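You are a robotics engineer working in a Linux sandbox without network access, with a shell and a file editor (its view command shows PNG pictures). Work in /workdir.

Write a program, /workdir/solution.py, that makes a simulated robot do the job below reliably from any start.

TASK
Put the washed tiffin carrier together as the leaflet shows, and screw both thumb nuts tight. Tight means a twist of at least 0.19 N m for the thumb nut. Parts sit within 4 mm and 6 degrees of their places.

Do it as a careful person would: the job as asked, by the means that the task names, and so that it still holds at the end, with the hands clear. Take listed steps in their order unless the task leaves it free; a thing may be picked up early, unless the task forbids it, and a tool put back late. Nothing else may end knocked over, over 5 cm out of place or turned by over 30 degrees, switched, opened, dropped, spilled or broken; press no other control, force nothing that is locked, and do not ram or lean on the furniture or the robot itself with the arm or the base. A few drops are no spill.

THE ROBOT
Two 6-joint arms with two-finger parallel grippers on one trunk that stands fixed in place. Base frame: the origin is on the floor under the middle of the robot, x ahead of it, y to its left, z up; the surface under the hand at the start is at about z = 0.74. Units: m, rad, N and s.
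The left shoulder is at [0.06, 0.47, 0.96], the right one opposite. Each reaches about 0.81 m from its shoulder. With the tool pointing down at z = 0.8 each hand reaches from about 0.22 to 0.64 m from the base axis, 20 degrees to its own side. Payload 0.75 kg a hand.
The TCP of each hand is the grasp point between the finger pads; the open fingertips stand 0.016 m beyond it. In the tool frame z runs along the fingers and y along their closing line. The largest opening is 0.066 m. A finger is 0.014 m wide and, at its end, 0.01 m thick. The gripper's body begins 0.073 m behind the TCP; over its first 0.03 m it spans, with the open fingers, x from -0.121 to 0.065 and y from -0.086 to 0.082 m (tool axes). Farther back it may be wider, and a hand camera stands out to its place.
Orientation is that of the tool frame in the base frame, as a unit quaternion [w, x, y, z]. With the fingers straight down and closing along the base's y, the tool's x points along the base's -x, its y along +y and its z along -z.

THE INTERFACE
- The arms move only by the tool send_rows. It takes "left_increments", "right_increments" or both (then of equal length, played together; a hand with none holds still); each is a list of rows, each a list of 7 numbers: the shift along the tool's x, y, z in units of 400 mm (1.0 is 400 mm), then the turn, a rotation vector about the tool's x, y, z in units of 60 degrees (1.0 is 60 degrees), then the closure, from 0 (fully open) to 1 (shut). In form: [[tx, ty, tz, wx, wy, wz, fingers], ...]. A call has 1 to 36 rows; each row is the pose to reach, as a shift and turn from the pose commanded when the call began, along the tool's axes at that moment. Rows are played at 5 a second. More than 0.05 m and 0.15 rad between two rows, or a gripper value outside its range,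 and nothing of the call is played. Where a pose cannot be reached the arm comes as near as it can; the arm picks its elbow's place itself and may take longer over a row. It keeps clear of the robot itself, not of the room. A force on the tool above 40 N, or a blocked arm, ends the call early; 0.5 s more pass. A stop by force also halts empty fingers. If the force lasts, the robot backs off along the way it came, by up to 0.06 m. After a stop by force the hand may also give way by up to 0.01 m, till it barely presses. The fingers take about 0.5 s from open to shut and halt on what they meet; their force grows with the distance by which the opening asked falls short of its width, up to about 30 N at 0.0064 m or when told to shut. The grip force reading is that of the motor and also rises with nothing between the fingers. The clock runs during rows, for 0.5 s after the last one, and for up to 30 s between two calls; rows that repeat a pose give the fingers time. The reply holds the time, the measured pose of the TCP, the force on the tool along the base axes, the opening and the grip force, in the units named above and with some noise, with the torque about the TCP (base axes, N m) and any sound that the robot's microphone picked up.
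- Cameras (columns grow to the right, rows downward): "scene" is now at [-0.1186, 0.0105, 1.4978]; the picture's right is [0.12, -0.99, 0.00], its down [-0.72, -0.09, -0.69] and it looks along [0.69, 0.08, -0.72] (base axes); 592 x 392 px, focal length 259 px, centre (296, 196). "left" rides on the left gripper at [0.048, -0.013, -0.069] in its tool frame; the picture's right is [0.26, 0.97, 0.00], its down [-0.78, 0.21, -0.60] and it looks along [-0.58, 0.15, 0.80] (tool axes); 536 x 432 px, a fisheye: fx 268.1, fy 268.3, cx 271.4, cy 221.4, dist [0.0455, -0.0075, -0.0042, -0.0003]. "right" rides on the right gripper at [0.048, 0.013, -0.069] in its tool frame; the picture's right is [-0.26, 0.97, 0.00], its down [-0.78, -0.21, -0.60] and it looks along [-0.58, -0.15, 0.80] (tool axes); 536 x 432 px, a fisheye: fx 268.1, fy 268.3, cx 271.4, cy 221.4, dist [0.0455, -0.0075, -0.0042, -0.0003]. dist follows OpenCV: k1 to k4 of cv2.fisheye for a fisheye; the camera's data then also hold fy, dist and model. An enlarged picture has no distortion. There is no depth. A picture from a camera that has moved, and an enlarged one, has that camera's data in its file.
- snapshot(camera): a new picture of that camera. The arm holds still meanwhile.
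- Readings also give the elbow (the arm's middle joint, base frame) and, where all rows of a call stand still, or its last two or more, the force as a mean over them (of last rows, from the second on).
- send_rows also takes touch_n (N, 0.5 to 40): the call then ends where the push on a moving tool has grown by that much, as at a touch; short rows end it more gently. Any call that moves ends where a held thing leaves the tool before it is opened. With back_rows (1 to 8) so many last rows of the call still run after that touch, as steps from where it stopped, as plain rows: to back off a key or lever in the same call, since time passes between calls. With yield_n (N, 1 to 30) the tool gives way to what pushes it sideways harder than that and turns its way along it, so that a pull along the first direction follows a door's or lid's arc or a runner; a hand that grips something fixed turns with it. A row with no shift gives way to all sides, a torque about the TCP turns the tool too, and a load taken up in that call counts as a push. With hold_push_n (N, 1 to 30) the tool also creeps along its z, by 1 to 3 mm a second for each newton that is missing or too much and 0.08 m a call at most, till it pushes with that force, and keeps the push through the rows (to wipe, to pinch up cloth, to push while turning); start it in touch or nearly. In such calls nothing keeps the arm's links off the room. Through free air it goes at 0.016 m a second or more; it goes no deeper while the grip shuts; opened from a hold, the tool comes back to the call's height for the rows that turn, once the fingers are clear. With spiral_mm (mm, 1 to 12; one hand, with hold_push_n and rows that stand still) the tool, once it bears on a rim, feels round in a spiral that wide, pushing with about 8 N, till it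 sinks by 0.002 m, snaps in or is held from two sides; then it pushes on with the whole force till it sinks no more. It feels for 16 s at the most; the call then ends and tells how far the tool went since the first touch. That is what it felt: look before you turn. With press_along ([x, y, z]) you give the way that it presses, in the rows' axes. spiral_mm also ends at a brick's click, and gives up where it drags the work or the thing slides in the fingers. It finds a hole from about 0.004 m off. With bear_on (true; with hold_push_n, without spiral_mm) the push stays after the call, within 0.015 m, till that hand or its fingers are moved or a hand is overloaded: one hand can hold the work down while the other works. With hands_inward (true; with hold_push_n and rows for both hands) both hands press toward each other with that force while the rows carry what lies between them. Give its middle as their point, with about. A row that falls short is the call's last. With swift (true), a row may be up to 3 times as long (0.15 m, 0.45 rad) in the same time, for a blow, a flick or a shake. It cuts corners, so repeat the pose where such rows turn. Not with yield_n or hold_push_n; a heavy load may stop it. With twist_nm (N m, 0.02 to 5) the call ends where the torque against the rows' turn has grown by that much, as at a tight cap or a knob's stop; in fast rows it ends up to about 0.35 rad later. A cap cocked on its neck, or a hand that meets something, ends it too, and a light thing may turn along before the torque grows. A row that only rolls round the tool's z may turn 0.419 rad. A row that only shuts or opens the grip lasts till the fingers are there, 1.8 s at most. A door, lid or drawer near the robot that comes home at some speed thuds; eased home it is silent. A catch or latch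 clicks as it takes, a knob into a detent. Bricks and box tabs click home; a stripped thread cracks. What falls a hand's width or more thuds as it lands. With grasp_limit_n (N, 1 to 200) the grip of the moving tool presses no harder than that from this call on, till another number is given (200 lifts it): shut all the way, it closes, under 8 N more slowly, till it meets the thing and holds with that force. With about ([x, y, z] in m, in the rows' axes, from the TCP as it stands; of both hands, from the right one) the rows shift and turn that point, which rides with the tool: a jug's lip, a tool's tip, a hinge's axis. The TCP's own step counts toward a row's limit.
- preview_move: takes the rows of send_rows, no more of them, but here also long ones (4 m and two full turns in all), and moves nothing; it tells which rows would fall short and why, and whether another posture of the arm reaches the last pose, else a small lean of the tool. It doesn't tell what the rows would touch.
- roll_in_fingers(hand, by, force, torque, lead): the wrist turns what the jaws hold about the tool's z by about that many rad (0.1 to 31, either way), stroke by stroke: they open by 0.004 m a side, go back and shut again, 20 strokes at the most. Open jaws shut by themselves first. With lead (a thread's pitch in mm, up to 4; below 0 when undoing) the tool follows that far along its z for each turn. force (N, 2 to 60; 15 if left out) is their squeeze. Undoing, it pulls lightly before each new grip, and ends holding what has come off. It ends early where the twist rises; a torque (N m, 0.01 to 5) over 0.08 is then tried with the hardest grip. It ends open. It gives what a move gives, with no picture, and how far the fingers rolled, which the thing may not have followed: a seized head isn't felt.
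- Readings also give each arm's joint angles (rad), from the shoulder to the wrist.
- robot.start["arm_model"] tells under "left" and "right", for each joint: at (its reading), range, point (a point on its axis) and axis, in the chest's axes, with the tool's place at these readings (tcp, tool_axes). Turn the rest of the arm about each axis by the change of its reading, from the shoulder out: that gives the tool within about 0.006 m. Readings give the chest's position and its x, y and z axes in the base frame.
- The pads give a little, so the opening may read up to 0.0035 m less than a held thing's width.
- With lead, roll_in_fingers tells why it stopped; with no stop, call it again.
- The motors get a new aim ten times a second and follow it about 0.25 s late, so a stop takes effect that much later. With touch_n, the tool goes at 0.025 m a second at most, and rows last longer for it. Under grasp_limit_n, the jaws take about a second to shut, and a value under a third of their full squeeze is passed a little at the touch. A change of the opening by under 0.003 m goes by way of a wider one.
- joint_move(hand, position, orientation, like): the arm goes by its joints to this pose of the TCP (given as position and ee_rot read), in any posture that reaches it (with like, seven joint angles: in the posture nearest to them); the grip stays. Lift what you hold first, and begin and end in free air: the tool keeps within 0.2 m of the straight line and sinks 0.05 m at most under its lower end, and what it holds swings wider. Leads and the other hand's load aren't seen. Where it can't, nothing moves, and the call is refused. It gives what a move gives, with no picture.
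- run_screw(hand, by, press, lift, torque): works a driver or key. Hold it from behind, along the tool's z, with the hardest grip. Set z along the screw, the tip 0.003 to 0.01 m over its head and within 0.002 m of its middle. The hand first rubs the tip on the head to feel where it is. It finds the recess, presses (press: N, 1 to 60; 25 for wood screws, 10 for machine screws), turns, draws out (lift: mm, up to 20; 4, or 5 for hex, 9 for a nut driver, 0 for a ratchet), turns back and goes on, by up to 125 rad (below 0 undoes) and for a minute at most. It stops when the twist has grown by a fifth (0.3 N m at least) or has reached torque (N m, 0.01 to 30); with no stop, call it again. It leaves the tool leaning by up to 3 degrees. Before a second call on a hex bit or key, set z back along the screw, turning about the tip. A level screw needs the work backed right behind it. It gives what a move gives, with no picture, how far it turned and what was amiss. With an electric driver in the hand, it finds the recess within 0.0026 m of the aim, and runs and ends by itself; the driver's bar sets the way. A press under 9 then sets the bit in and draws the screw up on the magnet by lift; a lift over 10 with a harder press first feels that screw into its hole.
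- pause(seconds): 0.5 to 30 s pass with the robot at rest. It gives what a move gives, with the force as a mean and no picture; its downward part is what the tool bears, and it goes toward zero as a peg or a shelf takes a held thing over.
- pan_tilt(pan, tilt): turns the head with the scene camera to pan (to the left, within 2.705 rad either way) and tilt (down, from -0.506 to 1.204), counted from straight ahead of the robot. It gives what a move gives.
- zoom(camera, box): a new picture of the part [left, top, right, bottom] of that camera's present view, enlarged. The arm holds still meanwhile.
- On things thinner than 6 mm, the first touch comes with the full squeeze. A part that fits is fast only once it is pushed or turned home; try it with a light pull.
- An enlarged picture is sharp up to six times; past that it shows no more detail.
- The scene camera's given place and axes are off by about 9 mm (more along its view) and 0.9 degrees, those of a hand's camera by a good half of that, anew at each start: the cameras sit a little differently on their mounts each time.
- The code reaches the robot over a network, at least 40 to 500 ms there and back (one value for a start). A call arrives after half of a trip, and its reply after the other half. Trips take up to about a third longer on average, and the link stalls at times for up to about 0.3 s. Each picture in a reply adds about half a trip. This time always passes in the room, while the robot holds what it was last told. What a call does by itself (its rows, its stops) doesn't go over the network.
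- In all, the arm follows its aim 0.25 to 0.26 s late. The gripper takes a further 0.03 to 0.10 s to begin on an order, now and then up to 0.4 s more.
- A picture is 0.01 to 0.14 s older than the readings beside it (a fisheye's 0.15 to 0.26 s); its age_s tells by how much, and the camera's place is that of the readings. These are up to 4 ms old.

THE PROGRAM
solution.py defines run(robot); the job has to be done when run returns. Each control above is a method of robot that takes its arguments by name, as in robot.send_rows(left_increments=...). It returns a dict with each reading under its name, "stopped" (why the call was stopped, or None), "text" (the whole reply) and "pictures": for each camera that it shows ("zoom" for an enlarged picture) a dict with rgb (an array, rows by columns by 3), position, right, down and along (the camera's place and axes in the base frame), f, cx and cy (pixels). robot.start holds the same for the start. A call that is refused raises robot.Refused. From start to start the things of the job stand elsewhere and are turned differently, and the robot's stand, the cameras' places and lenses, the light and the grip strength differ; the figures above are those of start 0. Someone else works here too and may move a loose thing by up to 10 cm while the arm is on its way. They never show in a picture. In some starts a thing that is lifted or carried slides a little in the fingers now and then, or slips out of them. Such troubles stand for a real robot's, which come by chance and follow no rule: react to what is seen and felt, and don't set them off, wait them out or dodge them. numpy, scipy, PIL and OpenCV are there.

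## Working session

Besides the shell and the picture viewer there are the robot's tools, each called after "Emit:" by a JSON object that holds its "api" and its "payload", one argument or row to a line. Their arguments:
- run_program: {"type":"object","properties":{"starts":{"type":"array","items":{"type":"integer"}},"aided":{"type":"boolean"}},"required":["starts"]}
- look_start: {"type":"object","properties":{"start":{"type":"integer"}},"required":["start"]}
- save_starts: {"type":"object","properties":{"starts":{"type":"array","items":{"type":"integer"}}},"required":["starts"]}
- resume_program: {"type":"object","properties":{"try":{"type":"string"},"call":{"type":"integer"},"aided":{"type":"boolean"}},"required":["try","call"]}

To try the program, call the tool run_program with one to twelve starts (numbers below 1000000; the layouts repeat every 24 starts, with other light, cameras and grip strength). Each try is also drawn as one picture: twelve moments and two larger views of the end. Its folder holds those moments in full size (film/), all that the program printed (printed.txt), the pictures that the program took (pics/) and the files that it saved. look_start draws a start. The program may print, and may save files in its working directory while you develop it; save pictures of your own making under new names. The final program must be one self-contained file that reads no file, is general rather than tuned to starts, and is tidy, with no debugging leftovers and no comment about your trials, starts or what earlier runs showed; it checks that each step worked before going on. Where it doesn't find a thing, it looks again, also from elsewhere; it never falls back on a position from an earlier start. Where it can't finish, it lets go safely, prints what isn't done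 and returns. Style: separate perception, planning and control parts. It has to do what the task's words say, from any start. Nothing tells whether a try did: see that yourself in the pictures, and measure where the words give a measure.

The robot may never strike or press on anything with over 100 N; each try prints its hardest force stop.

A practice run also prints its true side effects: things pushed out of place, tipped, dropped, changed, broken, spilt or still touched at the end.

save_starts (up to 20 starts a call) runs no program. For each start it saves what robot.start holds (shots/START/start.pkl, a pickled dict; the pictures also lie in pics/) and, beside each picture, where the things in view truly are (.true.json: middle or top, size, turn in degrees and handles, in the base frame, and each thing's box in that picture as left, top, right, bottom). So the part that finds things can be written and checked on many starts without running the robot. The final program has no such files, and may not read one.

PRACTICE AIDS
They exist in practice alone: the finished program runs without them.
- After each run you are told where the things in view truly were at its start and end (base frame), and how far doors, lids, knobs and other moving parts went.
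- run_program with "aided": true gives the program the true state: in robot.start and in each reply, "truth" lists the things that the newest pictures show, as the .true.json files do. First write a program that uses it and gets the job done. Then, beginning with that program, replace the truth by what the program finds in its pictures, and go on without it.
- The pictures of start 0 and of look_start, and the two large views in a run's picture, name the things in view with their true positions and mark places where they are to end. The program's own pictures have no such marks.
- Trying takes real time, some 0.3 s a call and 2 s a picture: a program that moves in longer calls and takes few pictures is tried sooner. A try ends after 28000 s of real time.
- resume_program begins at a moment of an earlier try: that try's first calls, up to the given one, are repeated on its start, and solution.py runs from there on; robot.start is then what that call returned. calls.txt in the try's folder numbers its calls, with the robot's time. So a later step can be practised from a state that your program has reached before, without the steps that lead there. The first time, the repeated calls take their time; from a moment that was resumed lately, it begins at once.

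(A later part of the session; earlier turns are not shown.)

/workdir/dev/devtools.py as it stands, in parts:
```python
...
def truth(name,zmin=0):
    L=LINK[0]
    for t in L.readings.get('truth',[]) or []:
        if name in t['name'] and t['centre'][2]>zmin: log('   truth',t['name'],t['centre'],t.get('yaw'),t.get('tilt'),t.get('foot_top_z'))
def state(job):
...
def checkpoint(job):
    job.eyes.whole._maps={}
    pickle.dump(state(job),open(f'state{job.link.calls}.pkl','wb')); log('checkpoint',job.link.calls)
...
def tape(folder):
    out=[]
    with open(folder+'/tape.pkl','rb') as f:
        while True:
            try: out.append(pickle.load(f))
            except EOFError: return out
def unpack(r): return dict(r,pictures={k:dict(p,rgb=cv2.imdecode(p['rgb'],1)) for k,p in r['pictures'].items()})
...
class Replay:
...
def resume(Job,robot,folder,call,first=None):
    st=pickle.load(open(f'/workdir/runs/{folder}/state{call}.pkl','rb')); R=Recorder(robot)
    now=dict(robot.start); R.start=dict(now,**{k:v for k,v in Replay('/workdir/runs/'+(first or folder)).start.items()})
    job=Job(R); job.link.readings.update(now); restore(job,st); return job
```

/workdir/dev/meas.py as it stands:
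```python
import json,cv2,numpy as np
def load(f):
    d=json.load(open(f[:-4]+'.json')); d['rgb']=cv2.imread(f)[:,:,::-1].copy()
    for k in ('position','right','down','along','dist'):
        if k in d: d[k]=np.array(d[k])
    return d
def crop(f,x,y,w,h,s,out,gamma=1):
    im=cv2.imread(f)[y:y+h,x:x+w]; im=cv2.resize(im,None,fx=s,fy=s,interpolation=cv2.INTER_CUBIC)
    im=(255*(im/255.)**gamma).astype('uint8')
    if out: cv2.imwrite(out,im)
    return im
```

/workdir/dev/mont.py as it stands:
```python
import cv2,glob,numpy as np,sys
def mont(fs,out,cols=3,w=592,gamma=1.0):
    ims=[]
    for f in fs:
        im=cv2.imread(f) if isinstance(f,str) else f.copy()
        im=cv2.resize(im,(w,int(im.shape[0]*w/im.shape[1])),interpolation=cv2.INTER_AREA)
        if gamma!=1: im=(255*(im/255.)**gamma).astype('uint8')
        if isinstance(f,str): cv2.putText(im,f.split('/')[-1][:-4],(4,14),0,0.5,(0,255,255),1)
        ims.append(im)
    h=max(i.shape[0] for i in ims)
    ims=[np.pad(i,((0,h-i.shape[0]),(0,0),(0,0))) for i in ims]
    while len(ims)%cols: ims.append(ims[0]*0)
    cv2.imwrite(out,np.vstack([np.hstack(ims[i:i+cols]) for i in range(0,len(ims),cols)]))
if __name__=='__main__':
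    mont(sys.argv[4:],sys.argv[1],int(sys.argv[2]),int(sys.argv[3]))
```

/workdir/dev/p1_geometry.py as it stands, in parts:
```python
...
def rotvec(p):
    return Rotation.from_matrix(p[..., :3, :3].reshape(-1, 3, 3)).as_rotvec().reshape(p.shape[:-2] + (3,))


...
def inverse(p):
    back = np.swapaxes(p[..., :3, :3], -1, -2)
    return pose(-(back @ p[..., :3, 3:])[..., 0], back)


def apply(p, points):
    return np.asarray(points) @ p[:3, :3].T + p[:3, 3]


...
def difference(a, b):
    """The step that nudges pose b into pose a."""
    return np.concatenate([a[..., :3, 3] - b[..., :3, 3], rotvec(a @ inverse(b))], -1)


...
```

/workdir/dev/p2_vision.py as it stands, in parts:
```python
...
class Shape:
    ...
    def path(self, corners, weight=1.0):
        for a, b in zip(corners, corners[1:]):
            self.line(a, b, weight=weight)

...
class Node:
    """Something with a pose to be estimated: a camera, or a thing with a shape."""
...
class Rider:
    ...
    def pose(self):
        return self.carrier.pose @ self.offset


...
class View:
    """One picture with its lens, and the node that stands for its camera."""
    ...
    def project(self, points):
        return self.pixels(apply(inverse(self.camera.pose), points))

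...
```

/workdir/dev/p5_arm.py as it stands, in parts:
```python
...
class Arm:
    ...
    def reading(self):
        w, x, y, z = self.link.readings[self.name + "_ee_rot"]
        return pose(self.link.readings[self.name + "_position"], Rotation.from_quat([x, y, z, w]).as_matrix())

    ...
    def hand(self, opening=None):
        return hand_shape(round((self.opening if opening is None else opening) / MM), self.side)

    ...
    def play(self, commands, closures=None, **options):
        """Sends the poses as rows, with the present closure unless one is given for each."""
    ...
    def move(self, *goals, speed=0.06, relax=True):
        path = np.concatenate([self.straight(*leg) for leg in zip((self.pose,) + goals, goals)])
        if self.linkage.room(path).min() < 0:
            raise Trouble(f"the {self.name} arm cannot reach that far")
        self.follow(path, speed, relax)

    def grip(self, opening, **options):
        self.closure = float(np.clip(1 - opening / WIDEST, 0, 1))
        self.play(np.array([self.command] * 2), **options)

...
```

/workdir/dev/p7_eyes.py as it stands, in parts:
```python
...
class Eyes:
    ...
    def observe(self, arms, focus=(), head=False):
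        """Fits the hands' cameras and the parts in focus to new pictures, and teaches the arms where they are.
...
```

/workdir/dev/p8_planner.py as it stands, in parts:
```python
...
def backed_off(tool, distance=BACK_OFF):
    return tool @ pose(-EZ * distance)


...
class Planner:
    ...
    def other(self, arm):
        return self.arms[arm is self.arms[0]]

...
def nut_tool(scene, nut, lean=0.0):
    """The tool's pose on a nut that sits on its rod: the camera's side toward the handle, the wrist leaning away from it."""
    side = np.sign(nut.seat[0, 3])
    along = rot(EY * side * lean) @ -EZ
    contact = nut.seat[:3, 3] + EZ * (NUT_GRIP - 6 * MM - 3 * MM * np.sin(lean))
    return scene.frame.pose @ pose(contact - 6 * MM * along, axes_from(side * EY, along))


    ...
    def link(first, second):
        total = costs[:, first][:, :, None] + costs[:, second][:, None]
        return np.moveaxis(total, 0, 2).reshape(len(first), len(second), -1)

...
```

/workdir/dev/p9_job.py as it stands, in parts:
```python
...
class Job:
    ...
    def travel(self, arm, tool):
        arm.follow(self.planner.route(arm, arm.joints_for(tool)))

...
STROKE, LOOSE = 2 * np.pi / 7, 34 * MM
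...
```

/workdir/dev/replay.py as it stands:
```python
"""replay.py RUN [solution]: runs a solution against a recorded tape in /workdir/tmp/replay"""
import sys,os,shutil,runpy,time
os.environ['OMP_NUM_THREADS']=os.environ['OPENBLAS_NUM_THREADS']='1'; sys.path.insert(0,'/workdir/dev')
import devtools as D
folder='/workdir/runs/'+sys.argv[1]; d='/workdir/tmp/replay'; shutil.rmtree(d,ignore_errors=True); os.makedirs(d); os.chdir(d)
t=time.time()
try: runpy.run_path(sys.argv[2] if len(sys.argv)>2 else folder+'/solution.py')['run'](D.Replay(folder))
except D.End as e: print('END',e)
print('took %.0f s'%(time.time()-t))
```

Emit:
{"api": "resume_program", "payload": {
  "try": "016_start0",
  "call": 219,
  "aided": true
}}

```text
start 0: the program ran to its end; ended at 1122 s after 118 calls; force stops 0; side effects: none; picture: runs/022_start0/film.png
truly, at the start (base frame, m): carrier frame middle [0.379, 0.065, 0.841], turned -90.0 degrees; food tin middle [0.56, -0.151, 0.777], turned 89.0 degrees; food tin middle [0.264, 0.29, 0.777], turned -68.0 degrees; food tin middle [0.539, 0.342, 0.777], turned 63.0 degrees; tin lid middle [0.274, -0.193, 0.766], turned 95.0 degrees; carrying handle middle [0.524, 0.065, 0.786], turned -87.0 degrees; thumb nut middle [0.248, -0.093, 0.758], turned 86.0 degrees; thumb nut middle [0.22, 0.145, 0.758], turned -110.0 degrees; brown draining board middle [0.399, 0.065, 0.745], turned -90.0 degrees; tiffin carrier leaflet middle [0.767, 0.111, 0.873], turned -87.0 degrees
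truly, at the end (base frame, m): carrier frame middle [0.37, 0.029, 0.841], turned -97.0 degrees; food tin middle [0.37, 0.028, 0.783], turned 82.0 degrees; food tin middle [0.37, 0.028, 0.833], turned 82.0 degrees; food tin middle [0.37, 0.029, 0.883], turned 83.0 degrees; tin lid middle [0.37, 0.03, 0.921], turned -9.0 degrees; carrying handle middle [0.369, 0.029, 0.951], turned -97.0 degrees; thumb nut middle [0.361, -0.044, 0.928], turned 81.0 degrees; thumb nut middle [0.379, 0.103, 0.929], turned 7.0 degrees; brown draining board middle [0.399, 0.065, 0.745], turned -90.0 degrees; tiffin carrier leaflet middle [0.767, 0.111, 0.873], turned -87.0 degrees
   likely nut [(0.85, 0), (0.71, 90), (0.84, 3), (0.68, 83)]
  nut sweep 0.00 fit 0.83 [ 0.243 -0.097  0.75 ]
  nut sweep 0.00 fit 0.82 [0.215 0.142 0.749]
   plan nut [(0, 8, 0, 23)] [np.float64(0.44), np.float64(0.23)] 22
   watch 454 1.73 [-0.22 -0.19  0.11]
   plan nut [(1, 4, 0, 15)] [np.float64(0.0), np.float64(0.58)] 22
   watch 478 1.47 [-0.26  0.15  0.05]
```

```bash
cd /workdir/runs/022_start0; grep -v "picture" log.txt | grep -v "obs " | cut -c1-170
```

```text
 672.6 #227 at grasp    0.9    2.0    0.5 |  0.13  -0.00   0.01
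 674.5 #228 gripped 0.0244 30.1    0.5    1.4    0.4 |  0.02  -0.03   0.01
 677.1 #229 lifted 0.0243   -0.2    1.4   -0.2 |  0.29   0.12  -0.40
 677.1 #231 in hand    2.4    0.0   -2.0 |  0.05   6.73   0.14
 677.1 #231    truth thumb nut [0.248, -0.093, 0.758] 86.0 0 [0.75, 0.767]
 677.1 #231    truth thumb nut [0.219, 0.147, 0.8] -107.0 6 [0.79, 0.81]
 694.8 #236 look 20.0    0.4   -1.2    2.6 |  0.21   0.20  -0.62 miss 1.3 fit 0.71
 706.2 #240 look 11.0   -0.1   -0.2   -0.6 |  0.93   1.26  -0.01 miss 0.2 fit 0.73
 716.6 #244 look -2.0   -1.0    0.5    0.2 |  1.14   5.61  -0.03 miss 1.1 fit 0.78
 726.1 #245    truth thumb nut [0.372, 0.106, 0.933] -50.0 0 [0.925, 0.942]
 726.1 #245    truth carrier frame [0.369, 0.032, 0.841] -93.0 0 [0.75, 0.931]
 726.1 #248 turn 0 [0.75 0.79] [ 73.8   0.  173.8] tool off   -0.5    1.3   -4.8 |  7.97  -1.56  -0.15 [-2.6, 2.7, -1.1]
 726.1 #248    truth thumb nut [0.372, 0.106, 0.933] -50.0 0 [0.925, 0.942]
 726.1 #248    truth carrier frame [0.369, 0.032, 0.841] -93.0 0 [0.75, 0.931]
 734.3 #249 moved   -0.5   -1.0   -0.9 |  0.07  -0.07   0.06
 756.2 #254 turn 1 [0.8  0.82] [ 74.1  -0.  173.4] tool off   -0.5   -1.5    0.3 |  0.10  -0.05  -0.66 [-0.5, 0.5, -1.3]
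 756.2 #254    truth thumb nut [0.371, 0.108, 0.932] -42.0 0 [0.924, 0.941]
 756.2 #254    truth carrier frame [0.368, 0.034, 0.841] -93.0 0 [0.75, 0.931]
 764.9 #255 moved   -0.0    0.5   -1.4 |  0.18   0.19  -0.17
 785.8 #260 turn 2 [0.8  0.81] [ 7.430e+01 -1.000e-01  1.722e+02] tool off   -0.2   -0.9   -0.1 |  0.34  -0.07  -0.21 [-0.1, 1.4, -1.0]
 785.8 #260    truth thumb nut [0.37, 0.109, 0.931] -26.0 0 [0.923, 0.94]
 785.8 #260    truth carrier frame [0.367, 0.035, 0.841] -93.0 0 [0.75, 0.931]
 813.6 #265 turn 3 [0.8  0.81] [ 74.   -0.2 171.3] tool off   -0.6   -1.1    0.9 |  0.35  -0.25   0.27 [-1.5, 2.3, -2.1]
 813.6 #265    truth thumb nut [0.371, 0.109, 0.931] -11.0 0 [0.922, 0.939]
 813.6 #265    truth carrier frame [0.367, 0.035, 0.841] -93.0 0 [0.75, 0.931]
 822.0 #266 moved    0.7   -0.2   -0.8 | -0.14  -0.10   0.29
 843.4 #271 turn 4 [0.79 0.81] [ 7.420e+01 -1.000e-01  1.701e+02] tool off   -0.0   -1.0   -0.2 |  0.21   0.02  -0.75 [-0.5, 2.4, -2.1]
 843.4 #271    truth thumb nut [0.37, 0.111, 0.93] 1.0 0 [0.921, 0.938]
 843.4 #271    truth carrier frame [0.366, 0.037, 0.841] -93.0 0 [0.75, 0.931]
 872.2 #276 turn 5 [0.8 0.8] [ 74.2  -0.2 169. ] tool off    0.6   -2.0    0.2 |  0.02  -0.29  -0.44 [-1.1, 1.1, -0.4]
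 872.2 #276    truth thumb nut [0.37, 0.111, 0.929] 12.0 0 [0.92, 0.937]
 872.2 #276    truth carrier frame [0.366, 0.038, 0.841] -93.0 0 [0.75, 0.931]
 872.2 #276 checkpoint 276
 902.0 #282 at grasp   -0.3    1.4    0.1 |  0.19  -0.15   0.16
 903.4 #283 gripped 0.0249 30.1   -0.5    1.1    0.1 |  0.21  -0.04   0.16
 906.0 #284 lifted 0.0249    0.1   -0.4   -0.9 | -0.28  -0.11   0.06
 906.0 #286 in hand   -0.9    0.0   -1.1 | -0.15   1.04   0.08
 906.0 #286    truth thumb nut [0.248, -0.093, 0.798] 85.0 0 [0.789, 0.807]
 906.0 #286    truth thumb nut [0.37, 0.111, 0.929] 12.0 0 [0.92, 0.937]
 923.7 #291 look 20.0   -1.5    0.9    3.0 |  0.17  -0.42  -0.06 miss 1.8 fit 0.73
 934.5 #295 look 11.0    1.3   -1.0   -2.1 |  0.16  -0.93  -0.08 miss 1.6 fit 0.72
 945.9 #299 look 11.0    0.2    0.2   -0.8 | -0.10  -0.34  -0.53 miss 0.3 fit 0.74
 957.1 #303 look -2.0    0.4    1.0    5.7 |  0.52   0.62   0.28 miss 1.1 fit 0.74
 967.4 #304    truth thumb nut [0.363, -0.036, 0.933] 23.0 0 [0.925, 0.942]
 967.4 #304    truth thumb nut [0.37, 0.111, 0.929] 12.0 0 [0.92, 0.937]
 967.4 #304    truth carrier frame [0.366, 0.038, 0.841] -93.0 0 [0.75, 0.931]
 967.4 #307 turn 0 [0.75 0.81] [-74.    0.  174.2] tool off    1.6    0.6    0.8 | -0.87   1.00   0.17 [-1.5, -1.2, 0.0]
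 967.4 #307    truth thumb nut [0.363, -0.036, 0.933] 23.0 0 [0.925, 0.942]
 967.4 #307    truth thumb nut [0.37, 0.111, 0.929] 12.0 0 [0.92, 0.937]
 967.4 #307    truth carrier frame [0.366, 0.038, 0.841] -93.0 0 [0.75, 0.931]
 976.8 #308 moved    0.7   -0.0   -1.2 | -0.03   0.03  -0.28
 998.3 #313 turn 1 [0.8 0.8] [-7.400e+01 -1.000e-01  1.731e+02] tool off   -0.1    1.5    0.2 | -0.14  -0.06   0.29 [0.7, 0.8, -0.3]
 998.3 #313    truth thumb nut [0.363, -0.038, 0.932] 34.0 0 [0.924, 0.941]
 998.3 #313    truth thumb nut [0.372, 0.11, 0.929] 11.0 0 [0.92, 0.937]
 998.3 #313    truth carrier frame [0.367, 0.036, 0.841] -93.0 0 [0.75, 0.931]
1007.4 #314 moved    0.9    0.5   -1.1 |  0.03   0.10   0.13
1029.1 #319 turn 2 [0.79 0.81] [-74.1  -0.2 172.2] tool off    1.2    2.7   -0.0 |  0.09  -0.32   0.93 [3.8, 5.4, 1.3]
1029.1 #319    truth thumb nut [0.362, -0.04, 0.931] 46.0 0 [0.923, 0.94]
1029.1 #319    truth thumb nut [0.374, 0.108, 0.929] 10.0 0 [0.92, 0.937]
1029.1 #319    truth carrier frame [0.368, 0.034, 0.841] -95.0 0 [0.75, 0.931]
1037.8 #320 moved   -0.4   -0.4   -0.3 | -0.14   0.08  -0.04
1059.4 #325 turn 3 [0.78 0.79] [-74.1  -0.  171. ] tool off    0.3    1.8    0.3 |  0.07  -0.21   0.44 [3.1, 3.7, 1.1]
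1059.4 #325    truth thumb nut [0.361, -0.041, 0.93] 58.0 0 [0.922, 0.939]
1059.4 #325    truth thumb nut [0.375, 0.107, 0.929] 9.0 0 [0.92, 0.937]
1059.4 #325    truth carrier frame [0.368, 0.033, 0.841] -96.0 0 [0.75, 0.931]
1068.7 #326 moved    0.6    0.3   -0.2 |  0.24  -0.05  -0.04
1090.0 #331 turn 4 [0.78 0.78] [-7.410e+01 -1.000e-01  1.701e+02] tool off    0.1    2.3    0.7 |  0.21  -0.16   0.86 [2.0, 2.4, -0.5]
1090.0 #331    truth thumb nut [0.361, -0.042, 0.929] 70.0 0 [0.921, 0.938]
1090.0 #331    truth thumb nut [0.378, 0.105, 0.929] 8.0 0 [0.92, 0.937]
1090.0 #331    truth carrier frame [0.369, 0.031, 0.841] -97.0 0 [0.75, 0.931]
1098.8 #332 moved    0.8    0.3   -0.0 | -0.02   0.08   0.05
1120.3 #337 turn 5 [0.71 0.78] [-7.400e+01 -1.000e-01  1.695e+02] tool off   -0.7    0.8   -0.1 | -0.17   0.21   0.57 [-1.6, -2.5, -0.9]
1120.3 #337    truth thumb nut [0.361, -0.044, 0.928] 81.0 0 [0.92, 0.937]
1120.3 #337    truth thumb nut [0.379, 0.103, 0.929] 7.0 0 [0.92, 0.937]
1120.3 #337    truth carrier frame [0.37, 0.029, 0.841] -97.0 0 [0.75, 0.931]
1120.3 #337 checkpoint 337
```

```bash
cd /workdir; cat > solution.py <<'EOF'
import sys,os; os.environ['OMP_NUM_THREADS']=os.environ['OPENBLAS_NUM_THREADS']='1'; sys.path.insert(0,'/workdir/dev')
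from p9_job import *
def tr(L,name,z=0.8):
    return [(t['centre'],t['yaw'],t['tilt'],t['foot_top_z'][0]) for t in L.readings['truth'] if name in t['name'] and t['centre'][2]>z]
def run(robot):
    job=DEV.resume(Job,robot,'022_start0',337,'016_start0'); S=job.scene; E=job.eyes; L=job.link; fr=S.frame; left,right=job.arms
    A,B=sorted(S.nuts,key=lambda n:-n.pose[1,3])
    DEV.log(E.observe([right,left],[B,S.handle],head=True)); DEV.truth('frame')
    left.grip(0.042); goal=lambda:nut_tool(S,A,35*DEG)
    job.travel(left,backed_off(goal(),0.05)); DEV.log(E.observe([left],[A,S.handle]))
    left.move(backed_off(goal(),0.025),goal()); DEV.log('at hold',DEV.fmt(difference(left.pose,goal())),E.observe([left],[A,S.handle]),DEV.fmt(difference(left.pose,goal())))
    left.grip(0,grasp_limit_n=8); DEV.log('held',left.opening,L.readings['left_finger_force']); DEV.truth('frame')
    E.observe([right],[S.handle]); right.move(nut_tool(S,B)@pose((-0.0015,0,0)),speed=0.02)
    DEV.checkpoint(job)
    arm=right; c0=arm.command; op=1-LOOSE/WIDEST; z=0
    def rows(lst,**o): arm.play(np.array([c0@pose(EZ*z,rot(EZ*a*DEG)) for a,c in lst]),[c for a,c in lst],**o)
    def rep(tag):
        r=L.readings; t=r['right_wrist_torque']
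        DEV.log(tag,'read %.1f'%(rotvec(inverse(c0)@arm.reading)[2]/DEG),'tz %.2f'%(np.array(t)@arm.reading[:3,2]),r['right_force'],r['left_force'],arm.opening,[(n[1],n[3]) for n in tr(L,'nut')],tr(L,'frame')[0][:3],tr(L,'handle')[0][2],[l for l in r['text'].split('\n') if 'sound' in l or 'stop' in l or 'hear' in l])
        return abs(np.array(t)@arm.reading[:3,2])
    high=0; a0=0
    for k in range(18):
        rows([(a0,op),(a0*0.4,op),(-10,op),(-26,op),(-26,op),(-26,1),(-26,1)])
        a=-26; t=0
        while a<26:
            step=26 if (t<0.16 and not high) else 6.5
            rows([(a+step/2,1),(a+step,1),(a+step,1)]); a+=step; t=rep('stroke %d a %.0f'%(k,a))
        a0=a; z+=0.00014
        if t>0.16: high+=1
        if high>=3: break
    rows([(a0,op),(a0,op),(a0/2,op),(0,op),(0,op)]); rep('end')
EOF
```

```text
(no output)
```

Emit:
{"api": "resume_program", "payload": {
  "try": "022_start0",
  "call": 337,
  "aided": true
}}

```text
start 0: the program ran to its end; ended at 1236 s after 60 calls; force stops 0; side effects: tiffin nut1 is still touched; picture: runs/023_start0/film.png
truly, at the start (base frame, m): carrier frame middle [0.379, 0.065, 0.841], turned -90.0 degrees; food tin middle [0.56, -0.151, 0.777], turned 89.0 degrees; food tin middle [0.264, 0.29, 0.777], turned -68.0 degrees; food tin middle [0.539, 0.342, 0.777], turned 63.0 degrees; tin lid middle [0.274, -0.193, 0.766], turned 95.0 degrees; carrying handle middle [0.524, 0.065, 0.786], turned -87.0 degrees; thumb nut middle [0.248, -0.093, 0.758], turned 86.0 degrees; thumb nut middle [0.22, 0.145, 0.758], turned -110.0 degrees; brown draining board middle [0.399, 0.065, 0.745], turned -90.0 degrees; tiffin carrier leaflet middle [0.767, 0.111, 0.873], turned -87.0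 degrees
truly, at the end (base frame, m): carrier frame middle [0.368, 0.028, 0.841], turned -99.0 degrees; food tin middle [0.367, 0.026, 0.784], turned 81.0 degrees; food tin middle [0.368, 0.026, 0.834], turned 81.0 degrees; food tin middle [0.367, 0.027, 0.884], turned 81.0 degrees; tin lid middle [0.366, 0.027, 0.921], turned -11.0 degrees; carrying handle middle [0.367, 0.026, 0.951], turned -99.0 degrees; thumb nut middle [0.357, -0.045, 0.927], turned -112.0 degrees; thumb nut middle [0.379, 0.101, 0.928], turned 8.0 degrees; brown draining board middle [0.399, 0.065, 0.745], turned -90.0 degrees; tiffin carrier leaflet middle [0.767, 0.111, 0.873], turned -87.0 degrees
```

```bash
cd /workdir/runs/023_start0; grep -v "picture" log.txt | cut -c8-190
```

```text
#340 obs right surprise   -0.1    0.0    0.1 |  0.03   0.05   0.03 fit 0.70 of 530 [0.76 0.79]
#340 obs left surprise   -0.1    0.0   -0.1 |  0.02  -0.04  -0.00 fit 0.81 of 1518 [0.76 0.79]
#340 [0.759979936731459, 0.7911383055994514]
#340    truth carrier frame [0.369, 0.028, 0.841] -98.0 0 [0.75, 0.931]
#343 obs left surprise   -0.1   -0.3    0.4 | -0.02  -0.09  -0.11 fit 0.69 of 1282 [0.75 0.72]
#343 [0.7529393149705801, 0.7232184713776069]
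#345 obs left surprise    0.0   -0.1   -0.1 |  0.06  -0.11  -0.02 fit 0.68 of 1081 [0.82 0.64]
#345 at hold   -0.5    0.1    0.5 |  0.05  -0.16  -0.44 [0.81868860447896, 0.6402825366976429]   -0.3   -0.5    0.1 |  0.28  -0.28  -0.65
#346 held 0.0249 8.5
#346    truth carrier frame [0.369, 0.028, 0.841] -98.0 0 [0.75, 0.931]
#347 obs right surprise    0.1    0.0    0.1 |  0.01  -0.01  -0.01 fit 0.73 of 538 [0.76]
#348 checkpoint 348
#350 stroke 0 a 0 read -0.1 tz -0.10 [1.0, 2.1, 0.3] [0.6, -0.3, -0.3] 0.0246 [(60.0, 0.92), (11.0, 0.92)] ([0.37, 0.029, 0.841], -97.0, 0) 0 []
#351 stroke 0 a 26 read 25.7 tz -0.07 [0.3, 1.5, 0.1] [1.3, -1.3, -0.2] 0.0246 [(34.0, 0.92), (11.0, 0.92)] ([0.37, 0.029, 0.841], -97.0, 0) 0 []
#353 stroke 1 a 0 read -0.1 tz -0.10 [2.0, 2.5, 0.2] [0.0, -1.1, -0.6] 0.0239 [(8.0, 0.92), (10.0, 0.92)] ([0.37, 0.028, 0.841], -98.0, 0) 0 []
#354 stroke 1 a 26 read 25.5 tz -0.09 [3.0, 5.0, 0.1] [1.7, 0.0, 0.6] 0.0239 [(-18.0, 0.92), (10.0, 0.92)] ([0.37, 0.028, 0.841], -97.0, 0) 0 []
#356 stroke 2 a 0 read -0.1 tz -0.12 [-0.5, -1.1, -0.5] [1.6, -2.1, -0.3] 0.0243 [(-46.0, 0.92), (10.0, 0.92)] ([0.369, 0.028, 0.841], -98.0, 0) 0 []
#357 stroke 2 a 26 read 25.5 tz -0.07 [-0.9, -2.4, 0.0] [1.6, -1.2, -0.2] 0.0243 [(-71.0, 0.92), (10.0, 0.92)] ([0.37, 0.028, 0.841], -98.0, 0) 0 []
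#359 stroke 3 a 0 read -0.5 tz -0.11 [3.1, 3.3, 0.0] [0.3, -0.6, 0.4] 0.0248 [(-98.0, 0.92), (9.0, 0.92)] ([0.369, 0.028, 0.841], -98.0, 0) 0 []
#360 stroke 3 a 26 read 25.5 tz -0.07 [2.6, 2.7, -0.7] [1.6, -1.1, 0.7] 0.0248 [(-124.0, 0.92), (9.0, 0.92)] ([0.369, 0.028, 0.841], -98.0, 0) 0 []
#362 stroke 4 a 0 read -0.4 tz -0.06 [2.7, 3.6, 0.0] [1.0, -0.8, -1.2] 0.0247 [(-150.0, 0.919), (9.0, 0.92)] ([0.369, 0.028, 0.841], -98.0, 0) 0 []
#363 stroke 4 a 26 read 25.2 tz -0.10 [4.9, 7.2, 1.9] [0.5, -0.7, 0.4] 0.0247 [(-175.0, 0.919), (9.0, 0.92)] ([0.369, 0.028, 0.841], -98.0, 0) 0 []
#365 stroke 5 a 0 read -0.5 tz -0.09 [1.8, 3.2, -1.1] [0.5, -2.0, -0.7] 0.0243 [(159.0, 0.919), (8.0, 0.92)] ([0.369, 0.028, 0.841], -98.0, 0) 0 []
#366 stroke 5 a 26 read 25.1 tz -0.10 [-0.2, 0.5, 0.1] [0.9, -1.6, -0.4] 0.0243 [(133.0, 0.919), (8.0, 0.92)] ([0.369, 0.028, 0.841], -98.0, 0) 0 []
#368 stroke 6 a 0 read -0.6 tz -0.08 [1.2, 0.6, 0.7] [1.7, -1.8, -0.2] 0.0245 [(106.0, 0.919), (8.0, 0.92)] ([0.368, 0.028, 0.841], -98.0, 0) 0 []
#369 stroke 6 a 26 read 25.5 tz -0.14 [0.0, 1.7, -0.6] [0.5, -2.3, 0.8] 0.0245 [(80.0, 0.919), (8.0, 0.92)] ([0.369, 0.028, 0.841], -98.0, 0) 0 []
#371 stroke 7 a 0 read -0.5 tz -0.09 [1.4, 0.7, -0.4] [1.0, -1.0, 0.2] 0.0249 [(54.0, 0.919), (8.0, 0.92)] ([0.369, 0.028, 0.841], -98.0, 0) 0 []
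#372 stroke 7 a 26 read 25.1 tz -0.08 [-0.3, 2.2, -0.1] [1.5, -1.8, 0.1] 0.0249 [(28.0, 0.919), (8.0, 0.92)] ([0.369, 0.028, 0.841], -98.0, 0) 0 []
#374 stroke 8 a 0 read -0.6 tz -0.13 [1.0, 0.7, 0.1] [0.0, -2.2, 0.1] 0.0244 [(2.0, 0.919), (8.0, 0.92)] ([0.368, 0.028, 0.841], -98.0, 0) 0 []
#375 stroke 8 a 26 read 25.1 tz -0.09 [-0.1, 1.0, 0.1] [1.4, -1.1, 0.6] 0.0244 [(-23.0, 0.919), (8.0, 0.92)] ([0.369, 0.028, 0.841], -98.0, 0) 0 []
#377 stroke 9 a 0 read -0.5 tz -0.10 [0.1, -0.3, -0.5] [1.2, -1.4, 0.5] 0.0244 [(-51.0, 0.919), (8.0, 0.92)] ([0.368, 0.028, 0.841], -98.0, 0) 0 []
#378 stroke 9 a 26 read 25.0 tz -0.22 [0.8, 1.6, -0.2] [0.8, -1.7, 0.8] 0.0244 [(-76.0, 0.919), (8.0, 0.92)] ([0.368, 0.028, 0.841], -98.0, 0) 0 []
#380 stroke 10 a -20 read -20.5 tz -0.28 [-0.5, -0.7, -0.1] [2.4, -1.1, 0.2] 0.0248 [(-81.0, 0.919), (8.0, 0.92)] ([0.368, 0.027, 0.841], -98.0, 0) 0 []
#381 stroke 10 a -13 read -14.1 tz -0.30 [-0.9, -1.1, 0.8] [1.6, -2.7, -0.1] 0.0248 [(-88.0, 0.919), (8.0, 0.92)] ([0.368, 0.027, 0.841], -98.0, 0) 0 []
#382 stroke 10 a -6 read -7.5 tz -0.39 [1.2, 2.9, 1.1] [1.8, -2.1, -0.5] 0.0248 [(-94.0, 0.919), (8.0, 0.92)] ([0.368, 0.027, 0.841], -98.0, 0) 0 []
#383 stroke 10 a 0 read -1.0 tz -0.38 [2.3, 3.2, 1.8] [1.2, -2.1, 1.0] 0.0248 [(-99.0, 0.919), (8.0, 0.92)] ([0.368, 0.027, 0.841], -98.0, 0) 0 []
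#384 stroke 10 a 6 read 5.7 tz -0.31 [2.5, 3.2, 0.0] [1.8, -2.0, 0.0] 0.0248 [(-99.0, 0.919), (8.0, 0.92)] ([0.368, 0.027, 0.841], -98.0, 0) 0 []
#385 stroke 10 a 13 read 12.2 tz -0.21 [2.8, 3.5, 1.9] [1.2, -1.4, -0.6] 0.0243 [(-99.0, 0.919), (8.0, 0.92)] ([0.368, 0.027, 0.841], -98.0, 0) 0 []
#386 stroke 10 a 20 read 18.2 tz -0.33 [2.0, 3.8, 1.0] [1.8, -1.9, 0.7] 0.0242 [(-101.0, 0.919), (8.0, 0.92)] ([0.368, 0.027, 0.841], -98.0, 0) 1 []
#387 stroke 10 a 26 read 24.7 tz -0.47 [-0.5, 0.7, 0.9] [1.4, -3.3, 0.1] 0.0243 [(-104.0, 0.919), (8.0, 0.92)] ([0.368, 0.027, 0.841], -99.0, 0) 1 []
#389 stroke 11 a -20 read -20.5 tz -0.34 [-1.0, 0.3, -0.6] [1.1, -1.1, 0.4] 0.0248 [(-105.0, 0.919), (8.0, 0.92)] ([0.368, 0.027, 0.841], -99.0, 0) 0 []
#390 stroke 11 a -13 read -14.0 tz -0.22 [0.3, 1.7, 1.0] [1.4, -1.7, -0.7] 0.0245 [(-105.0, 0.919), (8.0, 0.92)] ([0.368, 0.028, 0.841], -99.0, 0) 0 []
#391 stroke 11 a -6 read -7.4 tz -0.31 [-0.3, 1.0, -0.5] [0.8, -1.5, -0.7] 0.0243 [(-105.0, 0.919), (8.0, 0.92)] ([0.368, 0.028, 0.841], -99.0, 0) 1 []
#392 stroke 11 a 0 read -1.3 tz -0.46 [1.0, 1.8, 0.3] [1.5, -2.0, 0.1] 0.0244 [(-108.0, 0.919), (8.0, 0.92)] ([0.368, 0.028, 0.841], -99.0, 0) 1 []
#393 stroke 11 a 6 read 5.1 tz -0.48 [0.4, 0.6, -0.1] [0.4, -1.8, -0.4] 0.0245 [(-112.0, 0.919), (8.0, 0.92)] ([0.368, 0.028, 0.841], -99.0, 0) 1 []
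#394 stroke 11 a 13 read 11.8 tz -0.39 [1.0, 1.7, 0.7] [1.2, -2.4, -0.8] 0.0246 [(-112.0, 0.919), (8.0, 0.92)] ([0.368, 0.028, 0.841], -99.0, 0) 1 []
#395 stroke 11 a 20 read 18.5 tz -0.32 [3.0, 4.7, 2.1] [1.0, -2.3, 0.1] 0.0246 [(-112.0, 0.919), (8.0, 0.92)] ([0.368, 0.028, 0.841], -99.0, 0) 1 []
#396 stroke 11 a 26 read 24.9 tz -0.26 [0.5, 1.0, 0.0] [0.7, -1.7, 0.6] 0.0245 [(-112.0, 0.919), (8.0, 0.92)] ([0.368, 0.028, 0.841], -99.0, 0) 1 []
#397 end read 0.1 tz 0.04 [-3.7, -4.2, -1.4] [0.6, -0.7, 0.4] 0.0345 [(-112.0, 0.919), (8.0, 0.92)] ([0.368, 0.028, 0.841], -99.0, 0) 1 []
```

```bash
cd /workdir/dev
cat dbg.py; cat > t_hand.py <<'EOF'
import sys,pickle; from p9_job import *
import devtools as D
ims=[]
def draw(view,arm,crop=None,s=2):
    im=cv2.resize((255*(view.rgb[...,::-1]/255.)**0.6).astype('uint8'),None,fx=s,fy=s,interpolation=cv2.INTER_CUBIC)
    sh=arm.hand()
    from scipy.spatial import ConvexHull
    for f in sh.facets:
        for a,b in ((0,1),(1,2),(2,0)):
            d=np.abs(f[a]-f[b])
            if (d>1e-6).sum()==1:
                P=view.project(apply(arm.pose,np.linspace(f[a],f[b],8)))
                cv2.polylines(im,[((P+0.5)*s).astype(np.int32)],False,(0,255,255),1,cv2.LINE_AA)
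    return im
R=D.Replay('/workdir/runs/022_start0'); import os; os.chdir('/workdir/tmp')
job=D.resume(Job,R,'022_start0',337,'016_start0')
T=D.tape('/workdir/runs/022_start0'); rd={}
for i,(n,a,r) in enumerate(T):
    job.link.readings.update({k:v for k,v in r.items() if k!='pictures'})
    if i+219 in (231,235,286,290,333+3) :
        for k,p in D.unpack(r)['pictures'].items():
            if k=='zoom': v=View(p,job.eyes.whole.camera); arm=job.arms[0] if i+219<260 else job.arms[1]
            else:
                w=job.arms[k=='right']; v=View(p,Node(w.pose@w.mount)); arm=job.planner.other(w)
            ims.append(draw(v,arm)); print(i+219,k)
from mont import mont
mont(ims,'/workdir/tmp/m.png',3,640)
EOF
python3 t_hand.py
```

```text
from p2_vision import *
from meas import load
from mont import mont
def overlay(view,things,screens=(),s=2,gamma=0.8,box=None):
    im=(255*(view.rgb[:,:,::-1]/255.)**gamma).astype('uint8')
    im=cv2.resize(im,None,fx=s,fy=s,interpolation=cv2.INTER_CUBIC)
    for t in things:
        o=Outline(view,t,[*things,*screens])
        if not len(o): continue
        o.search(4); g,b,_,_=o.pulls(1.2)
        for p,bb in zip(o.pixels,b):
            x,y=((p+0.5)*s-0.5)
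            cv2.circle(im,(int(round(x)),int(round(y))),1 if s>1 else 0,(0,255,0) if bb>0.5 else (0,0,255),-1)
    if box is not None: im=im[box[1]*s:box[3]*s,box[0]*s:box[2]*s]
    return im
def fmt(d): return ' '.join(f'{x:6.1f}' for x in d[:3]*1000)+' |'+' '.join(f'{x:6.2f}' for x in np.degrees(d[3:]))
231 zoom
235 right
286 zoom
290 left
336 left
```

View /workdir/tmp/m.png

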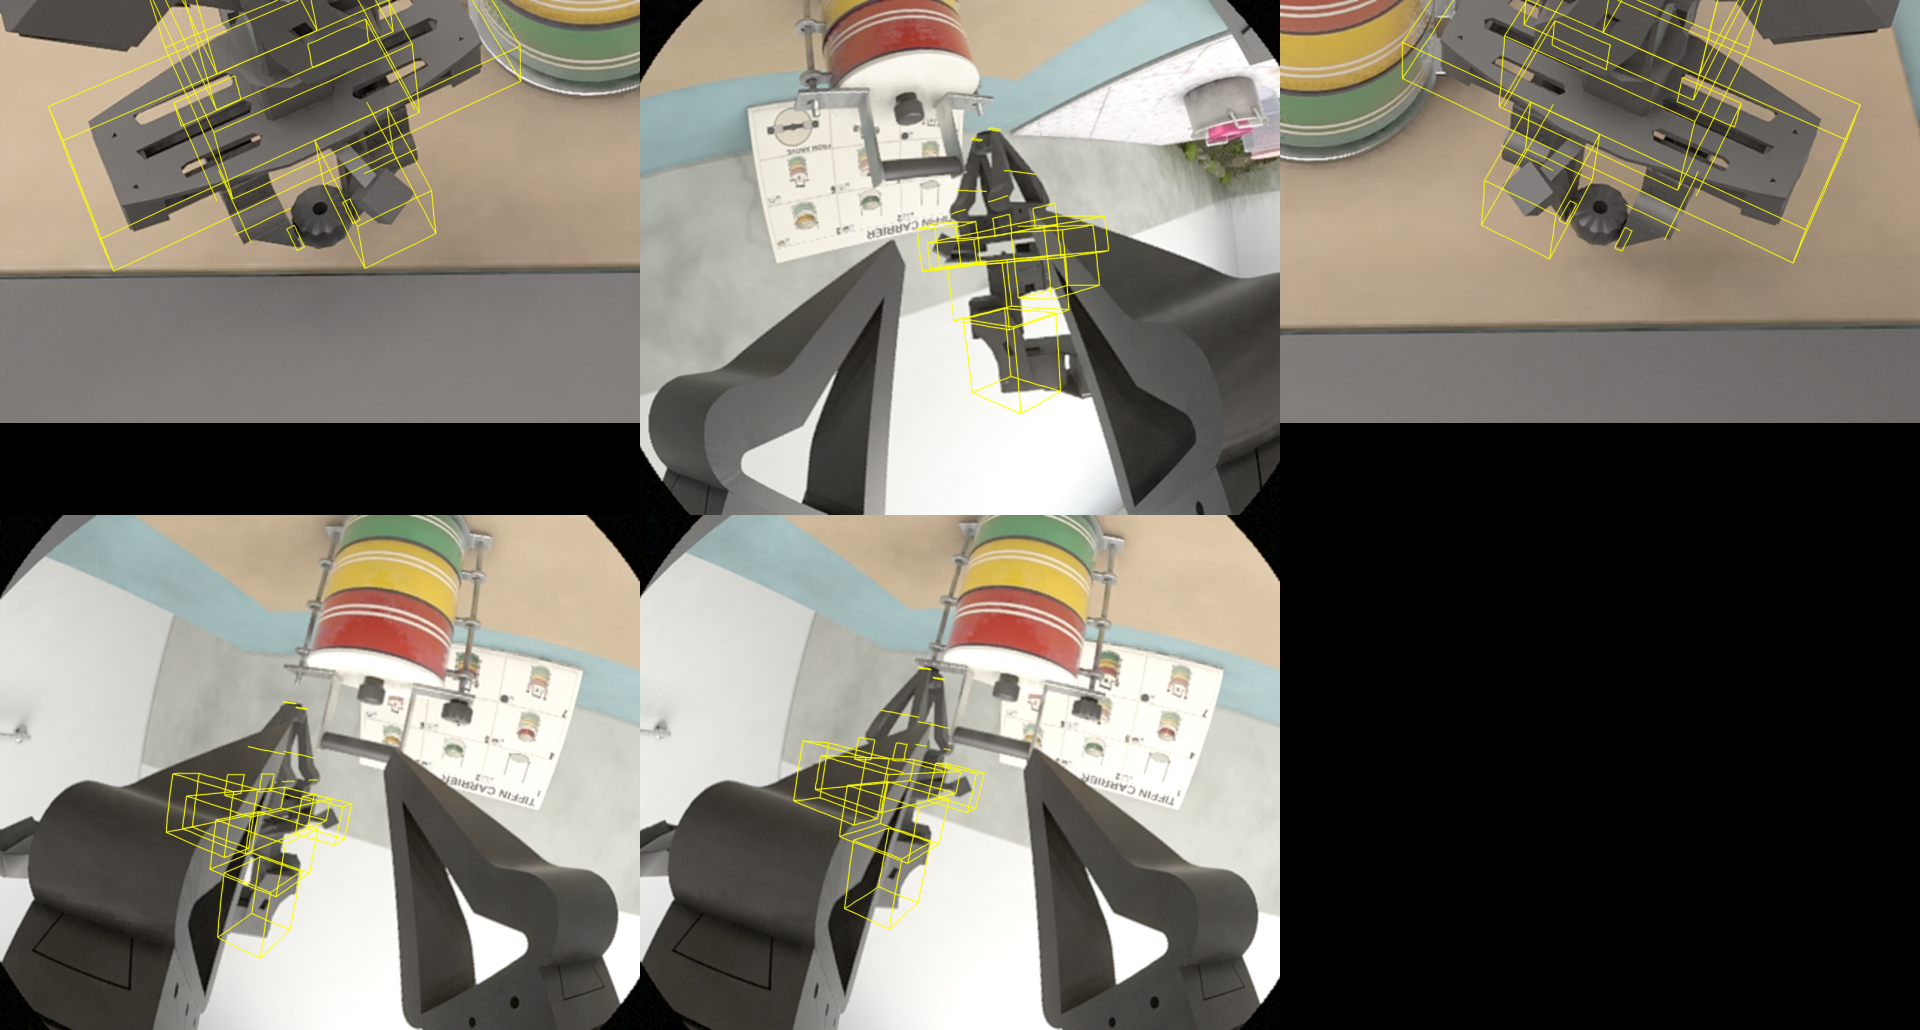

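```bash
cd /workdir/dev; cat t_plan.py; cat fake.py; cat t_survey.py; python3 - <<'EOF'
import json,glob
for s in range(24):
    f=glob.glob(f'/workdir/shots/{s}/**/*scene*.true.json',recursive=True)[0]
    T=json.load(open(f)); T=T if isinstance(T,list) else T.get('things',T)
    print(s,' '.join(f"{t['name'].split()[-1][:3]}({t['centre'][0]:.2f},{t['centre'][1]:.2f}{','+str(int(t['yaw'])) if t['name'][-3:] in('ame','dle') else ''}{' T%d'%t['tilt'] if t['tilt']>3 else ''})" for t in T if t['name'].split()[-1] in('frame','nut','handle')))
EOF
```

```text
import sys,time; from fake import *; from p8_planner import *; from dbg import *
NAMES={'carrier frame':FRAME,'food tin':TIN,'tin lid':LID,'carrying handle':HANDLE,'thumb nut':NUT}
def truth_scene(s):
    R=Fake(s); S=Scene(); T={str(t['centre']):t for t in R.truth}
    T=list(R.D['truth']); T+=[t for t in R.truth if all(norm(np.subtract(t['centre'],u['centre']))>0.01 for u in T)]
    for t in T:
        c=np.array(t['centre'],float); yaw=t.get('yaw',0)*DEG
        if 'board' in t['name']: S.board.pose=upright(c[0],c[1],0.75,wrap(yaw,np.pi/2))
        if 'leaflet' in t['name']: S.leaflet.pose=upright(c[0],c[1],0.74,0)
        k=NAMES.get(t['name'])
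        if k is None: continue
        p=[p for p in S.parts if p.kind is k and p.pose is None][0]; Rm=rot(EZ*yaw)
        if t['tilt']>5: Rm=rot(EY*t['tilt']*DEG*(1 if k is HANDLE else -1))@Rm
        p.pose=pose(c-Rm[:,2]*t['size'][2]/2,Rm)
    if S.leaflet.pose is None: S.leaflet.pose=upright(0.78,S.board.pose[1,3],0.74)
    S.set_order(S.tins); return R,S
if __name__=='__main__':
  print({k.name:len(grasps_for(k).poses) for k in (FRAME,TIN,LID,HANDLE,NUT)})
  for s in map(int,sys.argv[1:]):
    R,S=truth_scene(s); L=Link(R); arms=[Arm(L,h) for h in ('left','right')]; P=Planner(S,arms); t=time.time()
    print('start',s,S.frame.pose[:2,3],round(yaw_of(S.frame.pose)/DEG)); st=next(P.stations())
    if norm(difference(st,S.frame.pose))>0: P.transfer(S.frame,st[None],False); S.frame.pose=st
    for p in [*S.tins,S.lid,S.handle,*S.nuts]:
        if p.pose is None: continue
        try:
            for _ in range(4):
                tr=P.transfer(p,seat_poses(S,p),True); p.pose=tr.goal
                if tr.seats: break
        except Trouble as e: print('   FAIL',e); p.pose=seat_poses(S,p)[0]
    print('   time %.1f'%(time.time()-t))
import pickle,glob,json,cv2,numpy as np
def data(s): return pickle.load(open(glob.glob(f'/workdir/runs/01[23]_start{s}/data.pkl')[0],'rb'))
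class Fake:
    """Serves scene pictures from the saved survey pictures."""
    class Refused(Exception): pass
    def __init__(s,n):
        s.start=pickle.load(open(f'/workdir/shots/{n}/start.pkl','rb')); s.D=data(n); s.n=0
        s.truth=json.load(open(f'/workdir/shots/{n}/pics/000_scene.true.json'))['things']
    def pan_tilt(s,**k): return {'pictures':{}}
    def snapshot(s,camera): s.n+=1; return {'pictures':{'scene':s.D['whole']}}
    def zoom(s,camera,box):
        s.n+=1; w=s.D['whole']; k=min(592/(box[2]-box[0]),392/(box[3]-box[1])); W,H=round((box[2]-box[0])*k),round((box[3]-box[1])*k)
        p=dict(w,f=w['f']*k,cx=(w['cx']-box[0])*k,cy=(w['cy']-box[1])*k); out=None
        for q in sorted([w]+s.D['tiles']+[z for _,z in s.D['zooms']],key=lambda q:q['f']):
            r=p['f']/q['f']; M=np.array([[r,0,p['cx']-0.5-r*(q['cx']-0.5)],[0,r,p['cy']-0.5-r*(q['cy']-0.5)]])
            src=cv2.GaussianBlur(q['rgb'],(0,0),0.4/r) if r<0.8 else q['rgb']
            im=cv2.warpAffine(src,M,(W,H),flags=cv2.INTER_CUBIC,borderMode=cv2.BORDER_REPLICATE); m=cv2.warpAffine(np.ones(q['rgb'].shape[:2],'uint8'),M,(W,H),flags=cv2.INTER_NEAREST)>0
            out=im if out is None else np.where(m[...,None],im,out)
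        p['rgb']=out; return {'pictures':{'zoom':p}}
import sys,time,io,contextlib,re; from fake import *; from p7_eyes import *; from dbg import *
NAMES={'carrier frame':FRAME,'food tin':TIN,'tin lid':LID,'carrying handle':HANDLE,'thumb nut':NUT}
HALF={FRAME:.0905,TIN:.0275,LID:.016,HANDLE:.036,NUT:.0085}
for s in map(int,sys.argv[1:]):
    R=Fake(s); L=Link(R); S=Scene(); E=Eyes(L,S,[]); t=time.time()
    E.face_table(); ov=E.overview(); f=E.find_furniture(ov); t1=time.time()
    buf=io.StringIO()
    with contextlib.redirect_stdout(buf): views=E.search(ov,S.parts,S.work_area(),lambda p:[E.close_up(p)])
    A=[];B=[];N=[];Y=[]
    for p in S.parts:
        if p.pose is None: continue
        c=apply(p.pose,EZ*HALF[p.kind]); T=[t for t in R.D['truth'] if NAMES.get(t['name']) is p.kind]
        if not T: continue
        T=min(T,key=lambda t:norm(c-t['centre'])); A.append(c);B.append(T['centre']);N.append(p.name[0]);Y.append(wrap(yaw_of(p.pose)-T['yaw']*DEG,np.pi) if p.kind in(TIN,FRAME,HANDLE) else 0)
    A=np.array(A);B=np.array(B);k=slice(0,5); a=(A[:,0]+1j*A[:,1]);b=B[:,0]+1j*B[:,1]; r=np.angle(((b[k]-b[k].mean())*np.conj(a[k]-a[k].mean())).sum()); e=((a-a[k].mean())*np.exp(1j*r)+b[k].mean()-b)*1000
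    fits=re.findall(r'(\w)\w* sweep (\S+) fit (\S+)',buf.getvalue())
    print(s,'%.2f %ds'%(f,time.time()-t),'miss',[p.name for p in S.parts if p.pose is None],' '.join(f'{n}{abs(x):.0f}/{(z*1000):.0f}/{(y+r)/DEG:.0f}' for n,x,z,y in zip(N,e,A[:,2]-B[:,2],Y)),'|',' '.join(f'{n}{b[2:]}' for n,a,b in fits[4:]),*[x.replace(' ','').replace('0.','') for x in re.findall(r'likely [hn]\w+ (.*)',buf.getvalue())],flush=True)
    cv2.imwrite(f'/workdir/tmp/sv{s}.png',overlay(ov,[S.board]+S.solids(S.trunk),[S.trunk],s=1))
0 fra(0.38,0.07,-90) han(0.52,0.07,-87) nut(0.25,-0.09) nut(0.22,0.14)
1 fra(0.39,-0.06,-90) han(0.52,-0.13,-75) nut(0.30,-0.19) nut(0.43,-0.19)
2 fra(0.35,0.08,99) han(0.52,0.09,-87) nut(0.61,0.12) nut(0.20,0.11 T45)
3 fra(0.42,0.00,-89) han(0.58,0.05,-81) nut(0.33,-0.11) nut(0.53,-0.03)
4 fra(0.49,-0.12,-89) han(0.61,-0.10,89) nut(0.33,-0.13) nut(0.32,0.02 T50)
5 fra(0.44,-0.08,-90) han(0.60,-0.10,64) nut(0.26,-0.13) nut(0.36,0.06)
6 fra(0.50,-0.10,98) han(0.66,-0.10,113) nut(0.36,-0.25) nut(0.39,-0.33)
7 fra(0.45,0.05,-177) han(0.52,-0.06,-176) nut(0.27,0.08) nut(0.28,-0.24)
8 fra(0.43,0.00,89) han(0.61,-0.01,-76) nut(0.26,0.00) nut(0.29,-0.27)
9 fra(0.44,-0.13,4) han(0.58,-0.18,-85) nut(0.32,-0.26) nut(0.31,-0.20)
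10 fra(0.39,-0.13,-90) han(0.55,-0.10,-3) nut(0.35,-0.28) nut(0.21,-0.28 T47)
11 fra(0.37,-0.05,-91) han(0.48,-0.17,-174) nut(0.61,-0.06) nut(0.20,-0.16 T93)
12 fra(0.42,-0.17,-90) han(0.60,-0.06,-128) nut(0.53,-0.27) nut(0.27,-0.27)
13 fra(0.41,-0.03,-114) han(0.58,-0.05,74) nut(0.48,0.15) nut(0.21,-0.12 T19)
14 fra(0.45,-0.01,-103) han(0.61,0.07,60) nut(0.26,0.03 T18) nut(0.34,-0.06)
15 fra(0.37,-0.11,167) han(0.64,-0.12,-82 T93) nut(0.22,-0.11) nut(0.52,-0.22)
16 fra(0.51,-0.04,0) han(0.65,0.11,-93) nut(0.27,0.10 T19) nut(0.33,0.17)
17 fra(0.38,0.04,-90) han(0.54,0.04,-54) nut(0.47,0.16) nut(0.21,-0.06 T19)
18 fra(0.38,-0.12,-91) han(0.51,-0.09,-93) nut(0.23,-0.24) nut(0.25,-0.16)
19 fra(0.42,0.02,-90) han(0.60,-0.00,-143) nut(0.29,0.13) nut(0.29,-0.00)
20 fra(0.38,0.02,-91) han(0.56,0.03,-92) nut(0.23,0.04) nut(0.22,-0.22)
21 fra(0.43,-0.01,-90) han(0.58,-0.01,-87) nut(0.26,-0.09) nut(0.26,0.01)
22 fra(0.43,0.02,-91) han(0.59,0.06,81) nut(0.27,-0.10) nut(0.51,-0.09)
23 fra(0.37,-0.17,0) han(0.64,-0.14,-87 T93) nut(0.24,-0.13) nut(0.22,-0.27)
```

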